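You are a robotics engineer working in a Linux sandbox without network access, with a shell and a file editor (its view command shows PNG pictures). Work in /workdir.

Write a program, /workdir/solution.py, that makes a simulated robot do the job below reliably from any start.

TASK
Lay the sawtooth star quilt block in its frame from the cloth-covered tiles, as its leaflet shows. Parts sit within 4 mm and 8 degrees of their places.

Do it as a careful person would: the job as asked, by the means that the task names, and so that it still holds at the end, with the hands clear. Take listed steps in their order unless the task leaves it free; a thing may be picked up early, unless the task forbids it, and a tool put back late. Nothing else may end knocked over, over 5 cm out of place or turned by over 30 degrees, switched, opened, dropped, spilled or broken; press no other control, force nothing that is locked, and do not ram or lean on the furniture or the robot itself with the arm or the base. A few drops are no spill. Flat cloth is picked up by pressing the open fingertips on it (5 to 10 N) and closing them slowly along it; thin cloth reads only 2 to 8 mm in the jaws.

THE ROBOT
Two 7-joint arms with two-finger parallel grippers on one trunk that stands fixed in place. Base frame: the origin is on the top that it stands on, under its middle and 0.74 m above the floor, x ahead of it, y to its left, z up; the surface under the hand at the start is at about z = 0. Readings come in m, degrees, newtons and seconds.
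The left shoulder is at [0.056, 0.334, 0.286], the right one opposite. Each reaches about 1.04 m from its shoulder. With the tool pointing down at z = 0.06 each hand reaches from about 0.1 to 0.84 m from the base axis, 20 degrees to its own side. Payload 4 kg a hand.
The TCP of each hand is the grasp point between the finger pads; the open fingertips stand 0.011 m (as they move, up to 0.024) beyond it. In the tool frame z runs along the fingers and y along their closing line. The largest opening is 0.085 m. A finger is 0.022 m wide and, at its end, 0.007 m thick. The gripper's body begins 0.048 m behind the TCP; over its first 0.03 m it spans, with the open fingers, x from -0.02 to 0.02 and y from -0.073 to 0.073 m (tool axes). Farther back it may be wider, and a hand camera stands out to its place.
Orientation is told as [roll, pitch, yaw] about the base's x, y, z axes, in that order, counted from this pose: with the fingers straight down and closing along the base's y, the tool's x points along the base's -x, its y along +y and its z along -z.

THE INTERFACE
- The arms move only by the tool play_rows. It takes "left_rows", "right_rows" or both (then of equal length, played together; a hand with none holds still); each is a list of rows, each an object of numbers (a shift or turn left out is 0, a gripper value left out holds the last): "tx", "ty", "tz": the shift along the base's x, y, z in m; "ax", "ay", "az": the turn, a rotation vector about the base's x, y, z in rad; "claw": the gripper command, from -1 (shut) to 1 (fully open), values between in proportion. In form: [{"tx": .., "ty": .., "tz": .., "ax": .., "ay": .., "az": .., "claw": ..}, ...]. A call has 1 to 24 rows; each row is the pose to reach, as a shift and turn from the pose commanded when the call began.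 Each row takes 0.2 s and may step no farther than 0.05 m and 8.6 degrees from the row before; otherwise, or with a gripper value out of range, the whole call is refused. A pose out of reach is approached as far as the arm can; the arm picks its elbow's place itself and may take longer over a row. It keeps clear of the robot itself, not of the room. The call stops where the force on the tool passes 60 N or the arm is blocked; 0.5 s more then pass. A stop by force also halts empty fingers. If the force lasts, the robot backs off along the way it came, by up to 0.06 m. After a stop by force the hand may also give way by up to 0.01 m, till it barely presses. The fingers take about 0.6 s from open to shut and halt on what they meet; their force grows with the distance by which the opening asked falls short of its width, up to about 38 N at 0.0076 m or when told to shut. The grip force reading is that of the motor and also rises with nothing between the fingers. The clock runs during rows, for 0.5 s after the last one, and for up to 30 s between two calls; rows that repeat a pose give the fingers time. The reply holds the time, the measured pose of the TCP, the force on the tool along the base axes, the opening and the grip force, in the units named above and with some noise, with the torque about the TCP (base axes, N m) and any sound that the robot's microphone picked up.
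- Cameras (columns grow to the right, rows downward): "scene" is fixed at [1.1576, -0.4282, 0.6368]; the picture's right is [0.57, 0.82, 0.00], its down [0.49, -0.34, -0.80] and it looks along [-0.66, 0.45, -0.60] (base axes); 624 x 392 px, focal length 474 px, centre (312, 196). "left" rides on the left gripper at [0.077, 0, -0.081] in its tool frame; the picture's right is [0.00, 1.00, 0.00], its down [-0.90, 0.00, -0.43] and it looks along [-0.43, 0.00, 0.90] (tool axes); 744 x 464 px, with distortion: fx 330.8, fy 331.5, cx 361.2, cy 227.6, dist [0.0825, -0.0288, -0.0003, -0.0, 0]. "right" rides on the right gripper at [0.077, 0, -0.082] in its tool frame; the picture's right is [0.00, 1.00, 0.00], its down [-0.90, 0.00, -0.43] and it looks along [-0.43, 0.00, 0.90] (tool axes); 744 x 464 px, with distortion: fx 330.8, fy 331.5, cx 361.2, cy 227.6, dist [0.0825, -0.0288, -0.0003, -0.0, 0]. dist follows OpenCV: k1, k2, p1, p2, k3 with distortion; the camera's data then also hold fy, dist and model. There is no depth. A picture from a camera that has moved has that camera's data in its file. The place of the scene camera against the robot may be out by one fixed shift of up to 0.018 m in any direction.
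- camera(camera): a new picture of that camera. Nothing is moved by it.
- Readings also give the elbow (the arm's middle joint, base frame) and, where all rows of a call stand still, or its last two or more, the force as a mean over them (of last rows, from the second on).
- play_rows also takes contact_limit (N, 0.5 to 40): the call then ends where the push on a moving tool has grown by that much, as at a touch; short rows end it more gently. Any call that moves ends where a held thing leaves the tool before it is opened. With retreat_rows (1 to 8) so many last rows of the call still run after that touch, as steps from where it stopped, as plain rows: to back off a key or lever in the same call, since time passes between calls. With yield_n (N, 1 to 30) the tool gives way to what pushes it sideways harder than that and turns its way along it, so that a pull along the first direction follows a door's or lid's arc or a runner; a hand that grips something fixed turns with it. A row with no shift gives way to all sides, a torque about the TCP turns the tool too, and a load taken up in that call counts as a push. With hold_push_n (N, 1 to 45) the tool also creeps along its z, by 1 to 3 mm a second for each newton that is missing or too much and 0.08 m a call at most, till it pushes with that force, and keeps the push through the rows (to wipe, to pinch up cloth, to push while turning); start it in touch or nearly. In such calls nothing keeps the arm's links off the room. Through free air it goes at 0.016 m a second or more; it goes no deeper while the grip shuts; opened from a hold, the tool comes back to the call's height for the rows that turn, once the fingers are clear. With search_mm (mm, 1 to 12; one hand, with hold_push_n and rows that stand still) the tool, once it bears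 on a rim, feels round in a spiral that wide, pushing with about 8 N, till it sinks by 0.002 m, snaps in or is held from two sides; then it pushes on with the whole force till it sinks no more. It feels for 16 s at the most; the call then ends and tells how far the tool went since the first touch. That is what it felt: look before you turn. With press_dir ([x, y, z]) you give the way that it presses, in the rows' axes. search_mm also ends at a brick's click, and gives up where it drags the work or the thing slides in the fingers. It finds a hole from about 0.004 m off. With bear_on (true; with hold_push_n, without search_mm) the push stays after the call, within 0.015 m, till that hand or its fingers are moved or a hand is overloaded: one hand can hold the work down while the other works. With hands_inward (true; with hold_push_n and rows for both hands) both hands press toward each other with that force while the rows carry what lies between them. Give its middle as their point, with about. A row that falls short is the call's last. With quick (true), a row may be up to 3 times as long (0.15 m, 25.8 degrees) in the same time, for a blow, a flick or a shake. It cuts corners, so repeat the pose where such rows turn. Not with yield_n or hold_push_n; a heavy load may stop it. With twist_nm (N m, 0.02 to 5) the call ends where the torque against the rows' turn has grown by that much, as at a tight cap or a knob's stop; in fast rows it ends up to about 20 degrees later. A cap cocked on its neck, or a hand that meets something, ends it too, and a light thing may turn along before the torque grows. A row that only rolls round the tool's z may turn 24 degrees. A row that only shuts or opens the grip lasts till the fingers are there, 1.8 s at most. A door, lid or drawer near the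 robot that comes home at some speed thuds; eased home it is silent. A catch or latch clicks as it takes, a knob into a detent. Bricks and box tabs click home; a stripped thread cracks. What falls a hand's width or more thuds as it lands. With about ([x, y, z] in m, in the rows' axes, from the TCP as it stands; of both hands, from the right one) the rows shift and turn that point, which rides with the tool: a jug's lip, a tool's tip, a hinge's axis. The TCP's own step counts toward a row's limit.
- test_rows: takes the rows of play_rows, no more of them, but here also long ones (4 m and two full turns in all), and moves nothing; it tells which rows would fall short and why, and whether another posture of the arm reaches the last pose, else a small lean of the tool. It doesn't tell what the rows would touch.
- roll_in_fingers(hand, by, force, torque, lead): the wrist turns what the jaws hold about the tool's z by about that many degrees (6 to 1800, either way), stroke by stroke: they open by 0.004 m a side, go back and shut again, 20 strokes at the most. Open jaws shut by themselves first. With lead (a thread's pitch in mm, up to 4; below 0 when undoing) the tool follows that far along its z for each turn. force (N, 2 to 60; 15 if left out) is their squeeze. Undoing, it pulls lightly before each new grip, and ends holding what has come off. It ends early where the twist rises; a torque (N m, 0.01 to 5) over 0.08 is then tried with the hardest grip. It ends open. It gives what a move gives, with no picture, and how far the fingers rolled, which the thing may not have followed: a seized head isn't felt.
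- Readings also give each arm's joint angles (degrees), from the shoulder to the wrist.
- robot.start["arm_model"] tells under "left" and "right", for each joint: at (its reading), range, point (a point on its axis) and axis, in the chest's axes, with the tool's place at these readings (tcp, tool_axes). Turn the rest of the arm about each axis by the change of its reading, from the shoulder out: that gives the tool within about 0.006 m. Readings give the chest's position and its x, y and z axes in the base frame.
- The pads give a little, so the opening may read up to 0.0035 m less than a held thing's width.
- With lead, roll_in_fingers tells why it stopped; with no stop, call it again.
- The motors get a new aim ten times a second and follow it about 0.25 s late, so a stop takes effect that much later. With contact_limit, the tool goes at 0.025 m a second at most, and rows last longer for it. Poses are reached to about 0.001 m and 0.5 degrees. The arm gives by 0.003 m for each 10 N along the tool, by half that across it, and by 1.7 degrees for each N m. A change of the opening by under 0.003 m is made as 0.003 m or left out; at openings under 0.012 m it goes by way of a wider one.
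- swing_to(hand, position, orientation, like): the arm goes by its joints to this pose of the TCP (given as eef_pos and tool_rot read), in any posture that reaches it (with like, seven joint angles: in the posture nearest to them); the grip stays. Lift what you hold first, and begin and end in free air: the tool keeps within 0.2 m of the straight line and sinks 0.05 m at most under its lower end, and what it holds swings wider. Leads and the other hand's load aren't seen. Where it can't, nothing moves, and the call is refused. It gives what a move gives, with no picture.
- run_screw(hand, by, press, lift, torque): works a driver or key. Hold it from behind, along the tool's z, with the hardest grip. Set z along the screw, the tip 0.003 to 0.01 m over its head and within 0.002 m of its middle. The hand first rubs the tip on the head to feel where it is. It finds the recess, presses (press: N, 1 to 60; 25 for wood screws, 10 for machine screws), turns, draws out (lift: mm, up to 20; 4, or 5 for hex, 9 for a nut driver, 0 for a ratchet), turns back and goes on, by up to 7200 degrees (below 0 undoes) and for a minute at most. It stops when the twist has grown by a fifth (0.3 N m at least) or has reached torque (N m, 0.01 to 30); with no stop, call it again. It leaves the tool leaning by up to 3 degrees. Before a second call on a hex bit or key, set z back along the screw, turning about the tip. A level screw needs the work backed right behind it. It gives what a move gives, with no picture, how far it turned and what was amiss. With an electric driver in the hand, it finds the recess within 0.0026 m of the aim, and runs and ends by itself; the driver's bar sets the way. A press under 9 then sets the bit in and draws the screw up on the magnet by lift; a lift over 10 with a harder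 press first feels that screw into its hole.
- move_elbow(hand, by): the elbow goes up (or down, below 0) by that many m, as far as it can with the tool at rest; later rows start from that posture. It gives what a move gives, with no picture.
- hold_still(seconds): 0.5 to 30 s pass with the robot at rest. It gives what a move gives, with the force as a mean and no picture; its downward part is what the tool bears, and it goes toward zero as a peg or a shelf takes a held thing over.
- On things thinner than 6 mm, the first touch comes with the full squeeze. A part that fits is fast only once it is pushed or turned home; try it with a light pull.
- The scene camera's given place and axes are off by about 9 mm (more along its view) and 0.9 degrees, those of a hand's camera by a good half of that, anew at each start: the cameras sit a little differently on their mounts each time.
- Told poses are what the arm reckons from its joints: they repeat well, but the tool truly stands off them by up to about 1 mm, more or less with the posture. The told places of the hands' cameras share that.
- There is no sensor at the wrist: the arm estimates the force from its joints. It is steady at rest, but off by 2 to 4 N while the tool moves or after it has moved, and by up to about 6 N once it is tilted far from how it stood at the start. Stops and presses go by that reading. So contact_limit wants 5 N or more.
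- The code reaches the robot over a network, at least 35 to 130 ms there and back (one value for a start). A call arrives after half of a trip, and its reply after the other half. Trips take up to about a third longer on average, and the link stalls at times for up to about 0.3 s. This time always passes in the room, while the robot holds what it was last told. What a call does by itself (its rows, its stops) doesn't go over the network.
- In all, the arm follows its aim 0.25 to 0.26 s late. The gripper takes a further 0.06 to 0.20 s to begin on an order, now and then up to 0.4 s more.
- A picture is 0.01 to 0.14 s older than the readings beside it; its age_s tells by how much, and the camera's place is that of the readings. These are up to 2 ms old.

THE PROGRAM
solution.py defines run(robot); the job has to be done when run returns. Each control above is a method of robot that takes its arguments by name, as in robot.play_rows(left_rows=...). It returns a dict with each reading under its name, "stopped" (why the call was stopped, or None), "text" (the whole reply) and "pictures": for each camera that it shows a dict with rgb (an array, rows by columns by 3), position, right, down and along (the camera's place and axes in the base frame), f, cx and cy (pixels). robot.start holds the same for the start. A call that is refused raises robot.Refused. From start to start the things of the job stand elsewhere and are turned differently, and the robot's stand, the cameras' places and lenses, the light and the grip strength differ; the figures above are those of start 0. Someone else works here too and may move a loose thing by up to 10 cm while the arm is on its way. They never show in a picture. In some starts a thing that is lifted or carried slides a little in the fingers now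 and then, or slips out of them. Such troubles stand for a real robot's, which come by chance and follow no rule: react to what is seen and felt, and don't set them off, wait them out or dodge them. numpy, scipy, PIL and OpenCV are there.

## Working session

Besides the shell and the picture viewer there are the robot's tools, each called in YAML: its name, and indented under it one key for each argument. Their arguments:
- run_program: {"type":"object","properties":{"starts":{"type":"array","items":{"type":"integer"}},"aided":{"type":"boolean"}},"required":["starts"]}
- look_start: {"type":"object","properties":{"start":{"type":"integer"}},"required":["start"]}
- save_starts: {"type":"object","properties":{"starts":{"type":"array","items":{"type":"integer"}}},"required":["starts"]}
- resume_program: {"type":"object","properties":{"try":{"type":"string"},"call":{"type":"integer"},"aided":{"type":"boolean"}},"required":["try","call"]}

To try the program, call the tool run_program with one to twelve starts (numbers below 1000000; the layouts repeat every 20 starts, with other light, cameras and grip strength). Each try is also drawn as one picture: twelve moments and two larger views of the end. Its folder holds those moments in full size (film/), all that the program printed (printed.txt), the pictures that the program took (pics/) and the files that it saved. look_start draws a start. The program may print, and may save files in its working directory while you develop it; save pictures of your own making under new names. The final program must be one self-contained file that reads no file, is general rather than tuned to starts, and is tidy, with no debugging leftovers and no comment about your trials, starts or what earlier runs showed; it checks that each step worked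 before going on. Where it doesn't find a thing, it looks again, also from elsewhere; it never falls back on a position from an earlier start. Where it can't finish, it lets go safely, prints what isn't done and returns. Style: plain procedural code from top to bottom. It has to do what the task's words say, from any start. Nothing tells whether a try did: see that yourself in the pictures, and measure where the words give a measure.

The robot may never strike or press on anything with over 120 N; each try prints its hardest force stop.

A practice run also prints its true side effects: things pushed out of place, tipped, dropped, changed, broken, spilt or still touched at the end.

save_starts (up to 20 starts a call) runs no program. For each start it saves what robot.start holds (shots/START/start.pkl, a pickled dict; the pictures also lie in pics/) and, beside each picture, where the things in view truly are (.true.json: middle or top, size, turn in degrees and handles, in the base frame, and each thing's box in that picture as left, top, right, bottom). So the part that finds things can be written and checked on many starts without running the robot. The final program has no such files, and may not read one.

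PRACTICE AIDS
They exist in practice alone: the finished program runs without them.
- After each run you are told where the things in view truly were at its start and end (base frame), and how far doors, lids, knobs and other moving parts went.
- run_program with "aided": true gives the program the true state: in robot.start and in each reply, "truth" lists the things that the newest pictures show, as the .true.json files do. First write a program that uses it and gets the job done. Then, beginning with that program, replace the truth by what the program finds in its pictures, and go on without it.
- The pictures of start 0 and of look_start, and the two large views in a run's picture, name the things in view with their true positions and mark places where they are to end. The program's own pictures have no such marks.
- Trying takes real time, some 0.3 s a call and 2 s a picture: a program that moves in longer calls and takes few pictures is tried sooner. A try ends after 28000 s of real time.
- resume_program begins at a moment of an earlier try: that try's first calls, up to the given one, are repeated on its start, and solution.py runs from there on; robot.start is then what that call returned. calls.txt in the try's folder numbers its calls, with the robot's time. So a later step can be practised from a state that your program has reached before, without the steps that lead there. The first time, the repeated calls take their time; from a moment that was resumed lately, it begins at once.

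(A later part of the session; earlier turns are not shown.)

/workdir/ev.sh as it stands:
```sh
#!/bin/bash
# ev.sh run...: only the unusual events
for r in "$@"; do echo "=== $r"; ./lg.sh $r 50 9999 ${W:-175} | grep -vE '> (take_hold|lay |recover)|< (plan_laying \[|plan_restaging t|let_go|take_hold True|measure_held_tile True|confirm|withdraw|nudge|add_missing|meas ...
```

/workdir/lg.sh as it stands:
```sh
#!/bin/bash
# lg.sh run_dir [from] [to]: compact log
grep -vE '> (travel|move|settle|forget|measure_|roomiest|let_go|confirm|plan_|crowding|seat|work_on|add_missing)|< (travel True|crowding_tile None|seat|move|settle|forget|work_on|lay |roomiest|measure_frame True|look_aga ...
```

run_program:
  starts: [200,201,202,203,204,205,206,207,208,210,211,212]
  aided: false

```text
start 200: the program ran to its end; ended at 560 s after 394 calls; force stops 0; side effects: none; picture: runs/011_start200/film.png
truly, at the start (base frame, m): block frame middle [0.54, 0.035, 0.016], turned 0.0 degrees; large square tile middle [0.715, 0.09, 0.021], turned 6.0 degrees; small square tile middle [0.265, 0.119, 0.021], turned 36.0 degrees; large triangle tile middle [0.715, -0.012, 0.021], turned -6.0 degrees; small triangle tile middle [0.081, 0.178, 0.017], turned 177.0 degrees; small triangle tile middle [0.226, -0.135, 0.013], turned 27.0 degrees; small square tile middle [0.179, 0.187, 0.018], turned -22.0 degrees; large triangle tile middle [0.861, -0.043, 0.021], turned -126.0 degrees; small triangle tile middle [0.261, 0.041, 0.021], turned 7.0 degrees; small triangle tile middle [0.472, -0.093, 0.021], turned -12.0 degrees; small square tile middle [0.326, 0.131, 0.021], turned -11.0 degrees; large triangle tile middle [0.882, 0.059, 0.021], turned 161.0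 degrees; small triangle tile middle [0.329, 0.042, 0.021], turned 14.0 degrees; small triangle tile middle [0.379, -0.112, 0.019], turned 146.0 degrees; small square tile middle [0.409, 0.136, 0.021], turned 148.0 degrees; large triangle tile middle [0.85, 0.125, 0.021], turned -3.0 degrees
truly, at the end (base frame, m): block frame middle [0.54, 0.035, 0.016], turned 0.0 degrees; large square tile middle [0.54, 0.035, 0.028], turned 90.0 degrees; small square tile middle [0.482, -0.022, 0.028], turned 0.0 degrees; large triangle tile middle [0.539, -0.023, 0.028], turned 0.0 degrees; small triangle tile middle [0.56, -0.023, 0.028], turned 180.0 degrees; small triangle tile middle [0.559, 0.093, 0.028], turned 90.0 degrees; small square tile middle [0.597, 0.093, 0.028], turned -90.0 degrees; large triangle tile middle [0.54, 0.093, 0.028], turned -180.0 degrees; small triangle tile middle [0.482, 0.016, 0.028], turned 90.0 degrees; small triangle tile middle [0.52, 0.092, 0.028], turned 0.0 degrees; small square tile middle [0.598, -0.023, 0.028], turned 0.0 degrees; large triangle tile middle [0.482, 0.035, 0.028], turned -90.0 degrees; small triangle tile middle [0.598, 0.015, 0.028], turned 0.0 degrees; small triangle tile middle [0.52, -0.023, 0.028], turned -90.0 degrees; small square tile middle [0.482, 0.093, 0.028], turned 180.0 degrees; large triangle tile middle [0.597, 0.035, 0.028], turned 90.0 degrees
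Setback: the tile slipped out of the fingers

start 201: the program ran to its end; ended at 471 s after 322 calls; force stops 0; side effects: none; picture: runs/011_start201/film.png
truly, at the start (base frame, m): block frame middle [0.54, 0.035, 0.016], turned 0.0 degrees; large square tile middle [0.741, 0.081, 0.021], turned 8.0 degrees; small square tile middle [0.147, 0.093, 0.021], turned -95.0 degrees; large triangle tile middle [0.715, -0.012, 0.021], turned -6.0 degrees; small triangle tile middle [0.247, 0.051, 0.021], turned 24.0 degrees; small triangle tile middle [0.211, -0.128, 0.017], turned -27.0 degrees; small square tile middle [0.254, 0.11, 0.021], turned -3.0 degrees; large triangle tile middle [0.912, -0.089, 0.021], turned -98.0 degrees; small triangle tile middle [0.096, 0.157, 0.017], turned 89.0 degrees; small triangle tile middle [0.242, -0.044, 0.021], turned -30.0 degrees; small square tile middle [0.388, 0.149, 0.021], turned 130.0 degrees; large triangle tile middle [0.819, 0.188, 0.019], turned -88.0 degrees; small triangle tile middle [0.329, 0.042, 0.021], turned 14.0 degrees; small triangle tile middle [0.383, -0.216, 0.013], turned 161.0 degrees; small square tile middle [0.582, 0.165, 0.021], turned 158.0 degrees; large triangle tile middle [0.87, 0.049, 0.021], turned 129.0 degrees
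truly, at the end (base frame, m): block frame middle [0.54, 0.035, 0.016], turned 0.0 degrees; large square tile middle [0.539, 0.035, 0.028], turned 90.0 degrees; small square tile middle [0.597, -0.022, 0.028], turned 0.0 degrees; large triangle tile middle [0.54, -0.023, 0.028], turned 0.0 degrees; small triangle tile middle [0.482, 0.016, 0.028], turned 90.0 degrees; small triangle tile middle [0.56, 0.093, 0.028], turned 90.0 degrees; small square tile middle [0.482, -0.021, 0.028], turned 0.0 degrees; large triangle tile middle [0.598, 0.035, 0.028], turned 90.0 degrees; small triangle tile middle [0.558, -0.022, 0.028], turned 180.0 degrees; small triangle tile middle [0.598, 0.055, 0.028], turned -90.0 degrees; small square tile middle [0.482, 0.093, 0.028], turned 90.0 degrees; large triangle tile middle [0.482, 0.035, 0.028], turned -90.0 degrees; small triangle tile middle [0.521, 0.093, 0.028], turned 0.0 degrees; small triangle tile middle [0.482, 0.055, 0.028], turned -180.0 degrees; small square tile middle [0.597, 0.092, 0.028], turned -180.0 degrees; large triangle tile middle [0.54, 0.093, 0.028], turned 180.0 degrees

start 202: the program ran to its end; ended at 523 s after 357 calls; force stops 0; side effects: none; picture: runs/011_start202/film.png
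truly, at the start (base frame, m): block frame middle [0.551, 0.075, 0.016], turned 101.0 degrees; large square tile middle [0.715, 0.09, 0.021], turned 6.0 degrees; small square tile middle [0.103, 0.007, 0.019], turned -80.0 degrees; large triangle tile middle [0.811, 0.053, 0.021], turned 28.0 degrees; small triangle tile middle [0.084, 0.167, 0.0], turned 71.0 degrees; small triangle tile middle [0.165, -0.073, 0.021], turned -61.0 degrees; small square tile middle [0.308, 0.169, 0.021], turned 14.0 degrees; large triangle tile middle [0.864, -0.06, 0.021], turned 78.0 degrees; small triangle tile middle [0.245, 0.099, 0.021], turned -122.0 degrees; small triangle tile middle [0.288, -0.271, 0.013], turned -132.0 degrees; small square tile middle [0.323, 0.11, 0.021], turned 6.0 degrees; large triangle tile middle [0.794, 0.142, 0.021], turned -98.0 degrees; small triangle tile middle [0.329, 0.042, 0.021], turned 14.0 degrees; small triangle tile middle [0.312, -0.131, 0.012], turned -144.0 degrees; small square tile middle [0.392, 0.11, 0.021], turned 15.0 degrees; large triangle tile middle [0.879, 0.143, 0.021], turned 60.0 degrees
truly, at the end (base frame, m): block frame middle [0.551, 0.075, 0.016], turned 101.0 degrees; large square tile middle [0.551, 0.075, 0.028], turned 101.0 degrees; small square tile middle [0.597, 0.142, 0.028], turned -169.0 degrees; large triangle tile middle [0.562, 0.018, 0.028], turned 11.0 degrees; small triangle tile middle [0.604, 0.106, 0.028], turned -79.0 degrees; small triangle tile middle [0.559, 0.136, 0.028], turned 101.0 degrees; small square tile middle [0.619, 0.03, 0.028], turned 11.0 degrees; large triangle tile middle [0.607, 0.087, 0.028], turned 101.0 degrees; small triangle tile middle [0.582, 0.022, 0.028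], turned -168.0 degrees; small triangle tile middle [0.49, 0.083, 0.028], turned -169.0 degrees; small square tile middle [0.505, 0.008, 0.028], turned 12.0 degrees; large triangle tile middle [0.54, 0.132, 0.028], turned -169.0 degrees; small triangle tile middle [0.544, 0.014, 0.028], turned -79.0 degrees; small triangle tile middle [0.612, 0.067, 0.028], turned 11.0 degrees; small square tile middle [0.483, 0.121, 0.028], turned 11.0 degrees; large triangle tile middle [0.494, 0.064, 0.028], turned -79.0 degrees
Setback: the tile slipped out of the fingers

start 203: the program ran to its end; ended at 432 s after 295 calls; force stops 0; side effects: none; picture: runs/011_start203/film.png
truly, at the start (base frame, m): block frame middle [0.54, 0.035, 0.016], turned 0.0 degrees; large square tile middle [0.745, 0.09, 0.021], turned -114.0 degrees; small square tile middle [0.264, 0.096, 0.021], turned 179.0 degrees; large triangle tile middle [0.715, -0.012, 0.021], turned -6.0 degrees; small triangle tile middle [0.242, 0.032, 0.021], turned 44.0 degrees; small triangle tile middle [0.209, -0.119, 0.018], turned -2.0 degrees; small square tile middle [0.206, 0.186, 0.019], turned -128.0 degrees; large triangle tile middle [0.901, -0.109, 0.02], turned 49.0 degrees; small triangle tile middle [0.126, 0.097, 0.021], turned -105.0 degrees; small triangle tile middle [0.112, -0.08, 0.021], turned -137.0 degrees; small square tile middle [0.323, 0.11, 0.021], turned 6.0 degrees; large triangle tile middle [0.919, -0.007, 0.021], turned 62.0 degrees; small triangle tile middle [0.338, 0.163, 0.021], turned 95.0 degrees; small triangle tile middle [0.293, -0.112, 0.019], turned 77.0 degrees; small square tile middle [0.403, 0.119, 0.021], turned -130.0 degrees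; large triangle tile middle [0.867, 0.146, 0.021], turned -158.0 degrees
truly, at the end (base frame, m): block frame middle [0.54, 0.035, 0.016], turned 0.0 degrees; large square tile middle [0.54, 0.036, 0.028], turned 180.0 degrees; small square tile middle [0.483, -0.022, 0.028], turned -180.0 degrees; large triangle tile middle [0.541, -0.022, 0.028], turned 0.0 degrees; small triangle tile middle [0.56, 0.094, 0.028], turned 89.0 degrees; small triangle tile middle [0.52, -0.023, 0.028], turned -91.0 degrees; small square tile middle [0.598, 0.093, 0.028], turned -180.0 degrees; large triangle tile middle [0.54, 0.093, 0.028], turned -180.0 degrees; small triangle tile middle [0.483, 0.056, 0.028], turned -180.0 degrees; small triangle tile middle [0.561, -0.023, 0.028], turned -180.0 degrees; small square tile middle [0.598, -0.022, 0.028], turned -90.0 degrees; large triangle tile middle [0.598, 0.035, 0.028], turned 90.0 degrees; small triangle tile middle [0.482, 0.015, 0.028], turned 90.0 degrees; small triangle tile middle [0.598, 0.055, 0.028], turned -90.0 degrees; small square tile middle [0.483, 0.093, 0.028], turned -180.0 degrees; large triangle tile middle [0.483, 0.035, 0.028], turned -90.0 degrees

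start 204: the program ran to its end; ended at 449 s after 298 calls; force stops 0; side effects: none; picture: runs/011_start204/film.png
truly, at the start (base frame, m): block frame middle [0.54, 0.035, 0.016], turned 0.0 degrees; large square tile middle [0.715, 0.078, 0.021], turned -38.0 degrees; small square tile middle [0.096, 0.141, 0.018], turned -33.0 degrees; large triangle tile middle [0.715, -0.012, 0.021], turned -6.0 degrees; small triangle tile middle [0.112, -0.005, 0.021], turned 104.0 degrees; small triangle tile middle [0.329, -0.163, 0.013], turned -122.0 degrees; small square tile middle [0.164, 0.184, 0.019], turned 42.0 degrees; large triangle tile middle [0.861, -0.099, 0.021], turned 139.0 degrees; small triangle tile middle [0.261, 0.09, 0.021], turned -53.0 degrees; small triangle tile middle [0.262, -0.032, 0.021], turned -3.0 degrees; small square tile middle [0.334, 0.148, 0.021], turned -11.0 degrees; large triangle tile middle [0.931, 0.009, 0.021], turned 129.0 degrees; small triangle tile middle [0.549, 0.177, 0.021], turned -155.0 degrees; small triangle tile middle [0.294, -0.089, 0.021], turned 52.0 degrees; small square tile middle [0.46, 0.171, 0.021], turned -174.0 degrees; large triangle tile middle [0.827, 0.143, 0.021], turned 36.0 degrees
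truly, at the end (base frame, m): block frame middle [0.54, 0.035, 0.016], turned 0.0 degrees; large square tile middle [0.54, 0.035, 0.028], turned 0.0 degrees; small square tile middle [0.483, -0.023, 0.028], turned -90.0 degrees; large triangle tile middle [0.54, -0.022, 0.028], turned 0.0 degrees; small triangle tile middle [0.56, -0.022, 0.028], turned 180.0 degrees; small triangle tile middle [0.482, 0.015, 0.028], turned 90.0 degrees; small square tile middle [0.598, 0.093, 0.028], turned 0.0 degrees; large triangle tile middle [0.598, 0.035, 0.028], turned 90.0 degrees; small triangle tile middle [0.52, -0.023, 0.028], turned -91.0 degrees; small triangle tile middle [0.521, 0.093, 0.028], turned 0.0 degrees; small square tile middle [0.598, -0.022, 0.028], turned 0.0 degrees; large triangle tile middle [0.54, 0.093, 0.028], turned -180.0 degrees; small triangle tile middle [0.561, 0.093, 0.028], turned 90.0 degrees; small triangle tile middle [0.482, 0.056, 0.028], turned 180.0 degrees; small square tile middle [0.483, 0.093, 0.028], turned -180.0 degrees; large triangle tile middle [0.482, 0.035, 0.028], turned -90.0 degrees

start 205: the program ran to its end; ended at 471 s after 325 calls; force stops 0; side effects: none; picture: runs/011_start205/film.png
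truly, at the start (base frame, m): block frame middle [0.564, 0.046, 0.016], turned 1.0 degrees; large square tile middle [0.718, 0.119, 0.021], turned 167.0 degrees; small square tile middle [0.199, 0.191, 0.018], turned -73.0 degrees; large triangle tile middle [0.924, 0.051, 0.021], turned 157.0 degrees; small triangle tile middle [0.266, 0.148, 0.021], turned -68.0 degrees; small triangle tile middle [0.341, -0.105, 0.022], turned 37.0 degrees; small square tile middle [0.102, 0.131, 0.019], turned 6.0 degrees; large triangle tile middle [0.824, -0.119, 0.019], turned 91.0 degrees; small triangle tile middle [0.262, -0.131, 0.017], turned 137.0 degrees; small square tile middle [0.335, 0.115, 0.021], turned -149.0 degrees; large triangle tile middle [0.809, 0.024, 0.021], turned 164.0 degrees; small triangle tile middle [0.329, 0.042, 0.021], turned 14.0 degrees; small triangle tile middle [0.425, -0.183, 0.013], turned -30.0 degrees; small square tile middle [0.431, 0.164, 0.021], turned -166.0 degrees; large triangle tile middle [0.853, 0.195, 0.016], turned 46.0 degrees; small triangle tile middle [0.396, 0.043, 0.021], turned 21.0 degrees
truly, at the end (base frame, m): block frame middle [0.564, 0.047, 0.016], turned 1.0 degrees; large square tile middle [0.565, 0.048, 0.028], turned 91.0 degrees; small square tile middle [0.623, -0.01, 0.028], turned -180.0 degrees; large triangle tile middle [0.506, 0.047, 0.028], turned -89.0 degrees; small triangle tile middle [0.622, 0.068, 0.028], turned -90.0 degrees; small triangle tile middle [0.585, -0.01, 0.028], turned 180.0 degrees; small square tile middle [0.621, 0.105, 0.028], turned -180.0 degrees; large triangle tile middle [0.565, -0.011, 0.028], turned 1.0 degrees; small triangle tile middle [0.506, 0.067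, 0.028], turned 180.0 degrees; small triangle tile middle [0.623, 0.027, 0.028], turned 0.0 degrees; small square tile middle [0.507, -0.011, 0.028], turned -89.0 degrees; large triangle tile middle [0.622, 0.048, 0.028], turned 91.0 degrees; small triangle tile middle [0.506, 0.027, 0.028], turned 90.0 degrees; small triangle tile middle [0.545, -0.011, 0.028], turned -89.0 degrees; small square tile middle [0.506, 0.104, 0.028], turned -180.0 degrees; large triangle tile middle [0.564, 0.105, 0.028], turned -179.0 degrees

start 206: the program ran to its end; ended at 410 s after 294 calls; force stops 0; side effects: none; picture: runs/011_start206/film.png
truly, at the start (base frame, m): block frame middle [0.54, 0.035, 0.016], turned 0.0 degrees; large square tile middle [0.715, 0.09, 0.021], turned 6.0 degrees; small square tile middle [0.13, 0.096, 0.021], turned 13.0 degrees; large triangle tile middle [0.801, -0.013, 0.021], turned 104.0 degrees; small triangle tile middle [0.132, 0.009, 0.021], turned -156.0 degrees; small triangle tile middle [0.134, -0.061, 0.021], turned -121.0 degrees; small square tile middle [0.254, 0.11, 0.021], turned -3.0 degrees; large triangle tile middle [0.839, -0.142, 0.013], turned -78.0 degrees; small triangle tile middle [0.261, 0.042, 0.021], turned 7.0 degrees; small triangle tile middle [0.446, -0.107, 0.021], turned -162.0 degrees; small square tile middle [0.487, 0.169, 0.021], turned 57.0 degrees; large triangle tile middle [0.899, 0.045, 0.021], turned 6.0 degrees; small triangle tile middle [0.329, 0.042, 0.021], turned 14.0 degrees; small triangle tile middle [0.273, -0.151, 0.013], turned 112.0 degrees; small square tile middle [0.392, 0.11, 0.021], turned 15.0 degrees; large triangle tile middle [0.802, 0.114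, 0.021], turned 67.0 degrees
truly, at the end (base frame, m): block frame middle [0.54, 0.035, 0.016], turned 0.0 degrees; large square tile middle [0.541, 0.035, 0.028], turned 90.0 degrees; small square tile middle [0.598, 0.093, 0.028], turned -90.0 degrees; large triangle tile middle [0.54, 0.093, 0.028], turned -180.0 degrees; small triangle tile middle [0.56, 0.094, 0.028], turned 90.0 degrees; small triangle tile middle [0.598, 0.056, 0.028], turned -90.0 degrees; small square tile middle [0.482, -0.022, 0.028], turned 0.0 degrees; large triangle tile middle [0.483, 0.036, 0.028], turned -90.0 degrees; small triangle tile middle [0.521, -0.023, 0.028], turned -90.0 degrees; small triangle tile middle [0.482, 0.056, 0.028], turned 180.0 degrees; small square tile middle [0.598, -0.023, 0.028], turned 0.0 degrees; large triangle tile middle [0.598, 0.036, 0.028], turned 90.0 degrees; small triangle tile middle [0.52, 0.093, 0.028], turned 0.0 degrees; small triangle tile middle [0.56, -0.023, 0.028], turned 179.0 degrees; small square tile middle [0.483, 0.093, 0.028], turned 0.0 degrees; large triangle tile middle [0.54, -0.022, 0.028], turned 0.0 degrees

start 207: the program ran to its end; ended at 458 s after 319 calls; force stops 0; side effects: none; picture: runs/011_start207/film.png
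truly, at the start (base frame, m): block frame middle [0.54, 0.035, 0.016], turned 0.0 degrees; large square tile middle [0.699, 0.116, 0.021], turned 140.0 degrees; small square tile middle [0.267, 0.191, 0.017], turned -85.0 degrees; large triangle tile middle [0.733, -0.015, 0.021], turned -25.0 degrees; small triangle tile middle [0.154, 0.159, 0.021], turned -169.0 degrees; small triangle tile middle [0.359, -0.135, 0.013], turned -101.0 degrees; small square tile middle [0.103, 0.012, 0.02], turned 139.0 degrees; large triangle tile middle [0.871, -0.069, 0.021], turned 79.0 degrees; small triangle tile middle [0.209, 0.016, 0.021], turned 161.0 degrees; small triangle tile middle [0.248, -0.087, 0.021], turned -10.0 degrees; small square tile middle [0.323, 0.11, 0.021], turned 6.0 degrees; large triangle tile middle [0.94, 0.027, 0.021], turned -142.0 degrees; small triangle tile middle [0.468, 0.166, 0.021], turned -12.0 degrees; small triangle tile middle [0.33, -0.031, 0.021], turned 4.0 degrees; small square tile middle [0.379, 0.158, 0.021], turned -167.0 degrees; large triangle tile middle [0.841, 0.135, 0.021], turned -158.0 degrees
truly, at the end (base frame, m): block frame middle [0.54, 0.035, 0.016], turned 0.0 degrees; large square tile middle [0.54, 0.035, 0.028], turned -180.0 degrees; small square tile middle [0.598, 0.093, 0.028], turned 180.0 degrees; large triangle tile middle [0.54, -0.023, 0.028], turned 0.0 degrees; small triangle tile middle [0.56, 0.093, 0.028], turned 90.0 degrees; small triangle tile middle [0.56, -0.023, 0.028], turned 180.0 degrees; small square tile middle [0.598, -0.023, 0.028], turned -90.0 degrees; large triangle tile middle [0.54, 0.093, 0.028], turned 180.0 degrees; small triangle tile middle [0.482, 0.055, 0.028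], turned 180.0 degrees; small triangle tile middle [0.482, 0.016, 0.028], turned 90.0 degrees; small square tile middle [0.483, -0.022, 0.028], turned 0.0 degrees; large triangle tile middle [0.598, 0.035, 0.028], turned 90.0 degrees; small triangle tile middle [0.52, 0.093, 0.028], turned 0.0 degrees; small triangle tile middle [0.598, 0.016, 0.028], turned 0.0 degrees; small square tile middle [0.483, 0.093, 0.028], turned -180.0 degrees; large triangle tile middle [0.482, 0.036, 0.028], turned -90.0 degrees

start 208: the program ran to its end; ended at 447 s after 310 calls; force stops 0; side effects: none; picture: runs/011_start208/film.png
truly, at the start (base frame, m): block frame middle [0.54, 0.035, 0.016], turned 0.0 degrees; large square tile middle [0.701, 0.078, 0.021], turned 154.0 degrees; small square tile middle [0.19, 0.166, 0.021], turned -49.0 degrees; large triangle tile middle [0.938, 0.048, 0.021], turned -148.0 degrees; small triangle tile middle [0.202, 0.053, 0.021], turned -96.0 degrees; small triangle tile middle [0.163, -0.038, 0.021], turned -40.0 degrees; small square tile middle [0.353, -0.017, 0.021], turned 10.0 degrees; large triangle tile middle [0.937, -0.044, 0.021], turned -60.0 degrees; small triangle tile middle [0.129, 0.068, 0.021], turned -13.0 degrees; small triangle tile middle [0.171, -0.11, 0.021], turned -145.0 degrees; small square tile middle [0.45, 0.164, 0.021], turned 102.0 degrees; large triangle tile middle [0.803, 0.017, 0.021], turned 52.0 degrees; small triangle tile middle [0.329, 0.042, 0.021], turned 14.0 degrees; small triangle tile middle [0.267, -0.12, 0.017], turned -81.0 degrees; small square tile middle [0.345, 0.109, 0.021], turned -42.0 degrees; large triangle tile middle [0.835, 0.108, 0.021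], turned 6.0 degrees
truly, at the end (base frame, m): block frame middle [0.54, 0.035, 0.016], turned 0.0 degrees; large square tile middle [0.54, 0.035, 0.028], turned 90.0 degrees; small square tile middle [0.598, 0.093, 0.028], turned -90.0 degrees; large triangle tile middle [0.54, 0.093, 0.028], turned -180.0 degrees; small triangle tile middle [0.561, -0.023, 0.028], turned -180.0 degrees; small triangle tile middle [0.56, 0.094, 0.028], turned 90.0 degrees; small square tile middle [0.483, -0.022, 0.028], turned 0.0 degrees; large triangle tile middle [0.482, 0.036, 0.028], turned -90.0 degrees; small triangle tile middle [0.482, 0.055, 0.028], turned 179.0 degrees; small triangle tile middle [0.599, 0.056, 0.028], turned -90.0 degrees; small square tile middle [0.482, 0.093, 0.028], turned 90.0 degrees; large triangle tile middle [0.541, -0.022, 0.028], turned 0.0 degrees; small triangle tile middle [0.52, 0.094, 0.028], turned 0.0 degrees; small triangle tile middle [0.482, 0.015, 0.028], turned 91.0 degrees; small square tile middle [0.598, -0.022, 0.028], turned -90.0 degrees; large triangle tile middle [0.598, 0.035, 0.028], turned 90.0 degrees

start 210: the program ran to its end; ended at 503 s after 341 calls; force stops 0; side effects: none; picture: runs/011_start210/film.png
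truly, at the start (base frame, m): block frame middle [0.54, 0.035, 0.016], turned 0.0 degrees; large square tile middle [0.704, 0.085, 0.021], turned -88.0 degrees; small square tile middle [0.105, -0.006, 0.02], turned 26.0 degrees; large triangle tile middle [0.715, -0.012, 0.021], turned -6.0 degrees; small triangle tile middle [0.115, 0.071, 0.021], turned -131.0 degrees; small triangle tile middle [0.149, -0.129, 0.013], turned -99.0 degrees; small square tile middle [0.134, 0.141, 0.021], turned 115.0 degrees; large triangle tile middle [0.901, -0.101, 0.021], turned -72.0 degrees; small triangle tile middle [0.206, 0.167, 0.021], turned 146.0 degrees; small triangle tile middle [0.334, -0.106, 0.013], turned 45.0 degrees; small square tile middle [0.323, 0.11, 0.021], turned 6.0 degrees; large triangle tile middle [0.82, 0.007, 0.021], turned 28.0 degrees; small triangle tile middle [0.329, 0.042, 0.021], turned 14.0 degrees; small triangle tile middle [0.205, -0.132, 0.012], turned -154.0 degrees; small square tile middle [0.617, 0.174, 0.021], turned -14.0 degrees; large triangle tile middle [0.938, 0.055, 0.021], turned -76.0 degrees
truly, at the end (base frame, m): block frame middle [0.54, 0.035, 0.016], turned 0.0 degrees; large square tile middle [0.541, 0.035, 0.028], turned 0.0 degrees; small square tile middle [0.483, 0.093, 0.028], turned -90.0 degrees; large triangle tile middle [0.541, -0.023, 0.028], turned 0.0 degrees; small triangle tile middle [0.561, -0.023, 0.028], turned -179.0 degrees; small triangle tile middle [0.522, -0.022, 0.028], turned -90.0 degrees; small square tile middle [0.598, -0.022, 0.028], turned -179.0 degrees; large triangle tile middle [0.483, 0.036, 0.028], turned -90.0 degrees; small triangle tile middle [0.483, 0.055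, 0.028], turned 180.0 degrees; small triangle tile middle [0.482, 0.016, 0.028], turned 90.0 degrees; small square tile middle [0.483, -0.022, 0.028], turned 0.0 degrees; large triangle tile middle [0.598, 0.036, 0.028], turned 90.0 degrees; small triangle tile middle [0.599, 0.016, 0.028], turned 0.0 degrees; small triangle tile middle [0.598, 0.056, 0.028], turned -90.0 degrees; small square tile middle [0.598, 0.093, 0.028], turned 0.0 degrees; large triangle tile middle [0.541, 0.093, 0.028], turned -180.0 degrees

start 211: the program ran to its end; ended at 458 s after 324 calls; force stops 0; side effects: none; picture: runs/011_start211/film.png
truly, at the start (base frame, m): block frame middle [0.49, 0.035, 0.016], turned 0.0 degrees; large square tile middle [0.665, 0.089, 0.021], turned 6.0 degrees; large triangle tile middle [0.88, 0.059, 0.021], turned 69.0 degrees; small triangle tile middle [0.261, -0.048, 0.021], turned 178.0 degrees; small square tile middle [0.1, 0.154, 0.021], turned -99.0 degrees; large triangle tile middle [0.807, -0.07, 0.021], turned 66.0 degrees; small triangle tile middle [0.165, 0.11, 0.021], turned 125.0 degrees; small triangle tile middle [0.373, -0.211, 0.013], turned -76.0 degrees; small square tile middle [0.334, 0.105, 0.021], turned -99.0 degrees; large triangle tile middle [0.79, 0.033, 0.021], turned 2.0 degrees; small triangle tile middle [0.363, 0.032, 0.021], turned -93.0 degrees; small triangle tile middle [0.126, -0.117, 0.021], turned 122.0 degrees; small square tile middle [0.269, 0.047, 0.021], turned -24.0 degrees; large triangle tile middle [0.855, 0.147, 0.021], turned -17.0 degrees; small triangle tile middle [0.477, 0.164, 0.021], turned 108.0 degrees; small triangle tile middle [0.362, -0.101,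 0.021], turned 150.0 degrees
truly, at the end (base frame, m): block frame middle [0.49, 0.035, 0.016], turned 0.0 degrees; large square tile middle [0.49, 0.036, 0.028], turned -91.0 degrees; small square tile middle [0.548, 0.093, 0.028], turned -91.0 degrees; large triangle tile middle [0.49, -0.022, 0.028], turned 0.0 degrees; small triangle tile middle [0.47, 0.094, 0.028], turned 0.0 degrees; small triangle tile middle [0.432, 0.055, 0.028], turned 179.0 degrees; small square tile middle [0.432, -0.022, 0.028], turned -91.0 degrees; large triangle tile middle [0.49, 0.093, 0.028], turned 180.0 degrees; small triangle tile middle [0.431, 0.016, 0.028], turned 90.0 degrees; small triangle tile middle [0.47, -0.022, 0.028], turned -91.0 degrees; small square tile middle [0.432, 0.094, 0.028], turned -90.0 degrees; large triangle tile middle [0.548, 0.035, 0.028], turned 90.0 degrees; small triangle tile middle [0.548, 0.055, 0.028], turned -91.0 degrees; small triangle tile middle [0.548, 0.014, 0.028], turned -2.0 degrees; small square tile middle [0.547, -0.023, 0.028], turned -91.0 degrees; large triangle tile middle [0.432, 0.036, 0.028], turned -90.0 degrees
Setback: the fingers did not shut on the tile as they should

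start 212: the program ran to its end; ended at 492 s after 329 calls; force stops 0; side effects: none; picture: runs/011_start212/film.png
truly, at the start (base frame, m): block frame middle [0.551, 0.034, 0.016], turned 0.0 degrees; large square tile middle [0.744, 0.127, 0.021], turned -68.0 degrees; small square tile middle [0.14, 0.158, 0.021], turned 127.0 degrees; large triangle tile middle [0.742, -0.011, 0.021], turned -77.0 degrees; small triangle tile middle [0.306, 0.021, 0.021], turned 63.0 degrees; small triangle tile middle [0.371, -0.057, 0.021], turned 171.0 degrees; small square tile middle [0.293, 0.102, 0.021], turned -4.0 degrees; large triangle tile middle [0.807, -0.142, 0.015], turned 114.0 degrees; small triangle tile middle [0.12, 0.077, 0.022], turned -49.0 degrees; small triangle tile middle [0.123, -0.021, 0.021], turned 70.0 degrees; small square tile middle [0.501, 0.17, 0.021], turned -87.0 degrees; large triangle tile middle [0.826, -0.002, 0.021], turned -162.0 degrees; small triangle tile middle [0.349, 0.096, 0.021], turned 106.0 degrees; small triangle tile middle [0.291, -0.136, 0.0], turned 175.0 degrees; small square tile middle [0.336, 0.167, 0.021], turned 176.0 degrees; large triangle tile middle [0.854, 0.186, 0.019], turned 92.0 degrees
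truly, at the end (base frame, m): block frame middle [0.551, 0.034, 0.016], turned 0.0 degrees; large square tile middle [0.552, 0.034, 0.028], turned 0.0 degrees; small square tile middle [0.609, 0.092, 0.028], turned 0.0 degrees; large triangle tile middle [0.551, -0.023, 0.028], turned 0.0 degrees; small triangle tile middle [0.531, 0.093, 0.028], turned 0.0 degrees; small triangle tile middle [0.571, -0.024, 0.028], turned 180.0 degrees; small square tile middle [0.493, -0.023, 0.028], turned 0.0 degrees; large triangle tile middle [0.609, 0.034, 0.028], turned 90.0 degrees; small triangle tile middle [0.609, 0.054, 0.028], turned -90.0 degrees; small triangle tile middle [0.571, 0.093, 0.028], turned 90.0 degrees; small square tile middle [0.494, 0.092, 0.028], turned -90.0 degrees; large triangle tile middle [0.494, 0.035, 0.028], turned -90.0 degrees; small triangle tile middle [0.493, 0.014, 0.028], turned 90.0 degrees; small triangle tile middle [0.532, -0.024, 0.028], turned -90.0 degrees; small square tile middle [0.609, -0.023, 0.028], turned 180.0 degrees; large triangle tile middle [0.552, 0.092, 0.028], turned -180.0 degrees
```

```bash
cd /workdir; R=$(ls runs | grep ^011_); timeout 500 python fin.py $R; W=150 ./ev.sh $R | grep -vE "^\[ *[0-9.]* n *[0-9]* pic *[0-9]*\] *$" | cut -c1-170 | head -150
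```

```text
011_start200 own 17 [1.7 0.9 0. ] truth 0 
011_start201 own 17 [1.7 0.4 1. ] truth 0 
011_start202 own 17 [2.1 0.8 0. ] truth 0 
011_start203 own 17 [1.9 0.7 0. ] truth 0 
011_start204 own 17 [2.2 0.8 0. ] truth 0 
011_start205 own 17 [2.1 1.1 0. ] truth 0 
011_start206 own 17 [2.  0.7 0. ] truth 0 
011_start207 own 17 [1.7 0.6 0. ] truth 0 
011_start208 own 17 [2.3 0.8 0. ] truth 0 
011_start210 own 17 [2.1 0.8 0. ] truth 0 
011_start211 own 17 [2.4 1.2 0. ] truth 0 
011_start212 own 17 [2.1 0.6 0. ] truth 0 
=== 011_start200
[ 191.9 n 137 pic 34] stop: stopped in row 5 (right hand): the held thing left the tool; the commanded pose is now the measured one F [-0.8, 0.1, 1.9]
[ 197.3 n 140 pic 34] > look_again [0.8554, 0.1233, 0.0743]
[ 261.8 n 186 pic 44] > inspect red(575.1,184.7,14.4 yaw145.2 tilt87.9 q0.57)
[ 280.1 n 197 pic 47] < plan_laying None 
[ 295.3 n 203 pic 48] > set_down
[ 305.0 n 210 pic 50] > inspect red(489.3,-180.4,12.7 yaw133.2 tilt90.3 q0.74)
[ 312.7 n 219 pic 53] < plan_laying None 
[ 331.8 n 225 pic 54] > set_down
[ 463.9 n 316 pic 74] > inspect red(95.4,169.5,12.5 yaw-2.8 tilt105.1 q0.93)
[ 474.1 n 325 pic 77] < plan_laying None 
[ 474.1 n 326 pic 77] test_rows: right hand would fall short: row 6, 7, 8, 9, 10, 11, 12, 13, 14 (row 6: the arm would meet the other arm; short by 0.
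[ 474.1 n 327 pic 77] test_rows: right hand would fall short: row 6, 7, 8, 9, 10, 11, 12, 13, 14, 15, 16 (row 6: the arm would meet the other arm; sho
[ 474.1 n 328 pic 77] test_rows: right hand would fall short: row 14, 15, 16, 17, 18 (row 14: the arm would meet the other arm; short by 0.026 m and 0
[ 474.1 n 329 pic 77] test_rows: right hand would fall short: row 8, 9, 10, 11, 12, 13, 14, 15, 16 (row 8: the arm would meet the other arm; short by 
[ 474.1 n 330 pic 77] test_rows: right hand would fall short: row 13, 14, 15, 16, 17, 18 (row 13: the arm would meet the other arm; short by 0.015 m a
[ 474.1 n 331 pic 77] test_rows: right hand would fall short: row 14, 15, 16, 17 (row 14: the arm would meet the robot's body; short by 0.008 m and 5.
[ 474.1 n 332 pic 77] test_rows: right hand would fall short: row 16, 17, 18 (row 16: the arm would meet the robot's body; short by 0.029 m and 5.0 de
[ 474.1 n 333 pic 77] test_rows: right hand would fall short: row 11, 12, 13 (row 11: the arm would meet the robot's body; short by 0.028 m and 8.0 de
[ 474.1 n 334 pic 77] test_rows: right hand would fall short: row 8, 9, 10, 11, 12, 13, 14, 15, 16, 17, 18 (row 8: the arm would meet the other arm; s
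[ 474.1 n 335 pic 77] test_rows: right hand would fall short: row 16, 17, 18, 19, 20 (row 16: the arm would meet the other arm; short by 0.026 m and 0
[ 474.1 n 335 pic 77] < travel False tool(88.2,170.1,111.4 yaw20 lean10)
[ 474.1 n 335 pic 77] < take_hold False red(95.0,169.7,13.1 yaw-2.3 tilt106.9 q0.81) 
[ 474.1 n 335 pic 77] < plan_laying None 
[ 474.1 n 336 pic 77] test_rows: right hand would fall short: row 5, 6, 7, 8, 9, 10, 11, 12, 13, 14, 15 (row 5: the arm would meet the other arm; shor
[ 474.1 n 337 pic 77] test_rows: right hand would fall short: row 5, 6, 7, 8, 9, 10, 11, 12, 13, 14, 15, 16 (row 5: the arm would meet the other arm; 
[ 474.1 n 338 pic 77] test_rows: right hand would fall short: row 12, 13, 14, 15, 16, 17, 18, 19 (row 12: the arm would meet the other arm; short by 0
[ 474.1 n 339 pic 77] test_rows: right hand would fall short: row 14, 15, 16, 17, 18 (row 14: the arm would meet the other arm; short by 0.016 m and 0
[ 474.1 n 340 pic 77] test_rows: right hand would fall short: row 7, 8, 9, 10, 11, 12, 13, 14, 15, 16, 17 (row 7: the arm would meet the other arm; sh
[ 474.1 n 341 pic 77] test_rows: right hand would fall short: row 12, 13, 14, 15, 16, 17, 18, 19 (row 12: the arm would meet the other arm; short by 0
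[ 474.1 n 342 pic 77] test_rows: right hand would fall short: row 12, 13, 14, 15, 16, 17, 18 (row 12: the arm would meet the other arm; short by 0.013
[ 474.1 n 343 pic 77] test_rows: right hand would fall short: row 15, 16, 17, 18, 19 (row 15: the arm would meet the other arm; short by 0.024 m and 4
[ 474.1 n 344 pic 77] test_rows: right hand would fall short: row 10, 11, 12, 13, 14 (row 10: the arm would meet the other arm; short by 0.009 m and 3
[ 474.1 n 345 pic 77] test_rows: right hand would fall short: row 7, 8, 9, 10, 11, 12, 13, 14, 15, 16, 17, 18 (row 7: the arm would meet the other arm
[ 474.1 n 345 pic 77] < travel False tool(88.2,170.1,111.4 yaw20 lean10)
[ 474.1 n 345 pic 77] < take_hold False red(95.0,169.7,13.1 yaw-2.3 tilt106.9 q0.81) 
[ 474.1 n 345 pic 77] < plan_laying None 
[ 494.7 n 351 pic 78] > set_down
=== 011_start201
[ 180.8 n 131 pic 33] < plan_laying None 
[ 191.2 n 137 pic 34] > set_down
[ 226.7 n 159 pic 39] < plan_laying None 
[ 237.0 n 165 pic 40] > set_down
=== 011_start202
[ 156.5 n 103 pic 27] > inspect cream(790.8,141.7,8.0 yaw-98.1 tilt0.0 q0.67)
[ 220.1 n 148 pic 37] < plan_laying None 
[ 229.2 n 154 pic 38] > set_down
[ 411.7 n 276 pic 64] > inspect red(96.0,162.6,10.8 yaw116.1 tilt88.5 q0.95)
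[ 415.0 n 280 pic 65] test_rows: right hand would fall short: row 12 (row 12: the arm would meet the other arm; short by 0.003 m and 8.0 degrees; no c
[ 415.0 n 281 pic 65] test_rows: right hand would fall short: row 11, 12, 13, 14 (row 11: the arm would meet the other arm; short by 0.004 m and 7.0 d
[ 415.0 n 282 pic 65] test_rows: right hand would fall short: row 16 (row 16: the arm would meet the other arm; short by 0.008 m and 0.0 degrees; no c
[ 415.0 n 283 pic 65] test_rows: right hand would fall short: row 14 (row 14: the arm would meet the other arm; short by 0.005 m and 9.0 degrees; no c
[ 415.0 n 284 pic 65] test_rows: right hand would fall short: row 16 (row 16: the arm would meet the other arm; short by 0.006 m and 3.0 degrees; no c
[ 424.4 n 291 pic 67] < plan_laying None 
[ 440.6 n 297 pic 68] > set_down
[ 460.7 n 312 pic 71] stop: stopped in row 9 (right hand): the held thing left the tool; the commanded pose is now the measured one F [0.1, -1.1, 0.3]
[ 466.3 n 315 pic 71] > look_again [0.5697, -0.0546, 0.0675]
=== 011_start203
=== 011_start204
[ 224.1 n 155 pic 37] stop: None F [7.5, 1.3, 2.5] at [0.5366, 0.0848, 0.0939]
=== 011_start205
[ 160.1 n 119 pic 30] < plan_laying None 
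[ 170.4 n 125 pic 31] > set_down
[ 175.3 n 129 pic 32] stop: None F [-4.4, 3.6, 6.5] at [0.5564, -0.1912, 0.0349]
[ 223.4 n 160 pic 39] < plan_laying None 
[ 234.5 n 166 pic 40] > set_down
=== 011_start206
=== 011_start207
[ 205.5 n 147 pic 36] < plan_laying None 
[ 217.1 n 153 pic 37] > set_down
[ 229.2 n 161 pic 39] > inspect cream(490.2,-179.3,0.0 yaw-49.9 tilt0.0 q0.68)
=== 011_start208
[ 195.9 n 145 pic 36] < plan_laying None 
[ 206.2 n 151 pic 37] > set_down
=== 011_start210
[ 179.5 n 119 pic 30] > inspect cream(820.3,4.2,8.0 yaw28.0 tilt0.0 q0.70)
[ 200.3 n 133 pic 34] > look_again [0.8203, 0.0062, 0.008]
[ 206.6 n 139 pic 36] < take_hold False cream(820.3,6.2,8.0 yaw27.8 tilt0.0 q0.00) 
[ 251.8 n 168 pic 42] < plan_laying None 
[ 262.0 n 174 pic 43] > set_down
[ 442.3 n 296 pic 69] > inspect red(142.4,-119.6,0.0 yaw-99.8 tilt0.0 q0.68)
=== 011_start211
[ 65.8 n 52 pic 16] ! take_hold Setback: the fingers did not shut on the tile as they should
[ 70.2 n 56 pic 16] > look_again [0.3339, 0.1045, 0.019]
[ 223.3 n 161 pic 39] > look_again [0.4287, 0.0358, 0.015]
[ 250.2 n 181 pic 44] > look_again [0.4896, -0.0253, 0.015]
=== 011_start212
[ 206.9 n 145 pic 36] < plan_laying None 
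[ 218.6 n 151 pic 37] > set_down
[ 355.1 n 242 pic 57] > inspect red(292.4,-123.5,10.9 yaw-140.7 tilt89.3 q0.96)
[ 364.1 n 251 pic 60] < plan_laying None 
[ 383.2 n 258 pic 61] > set_down
```

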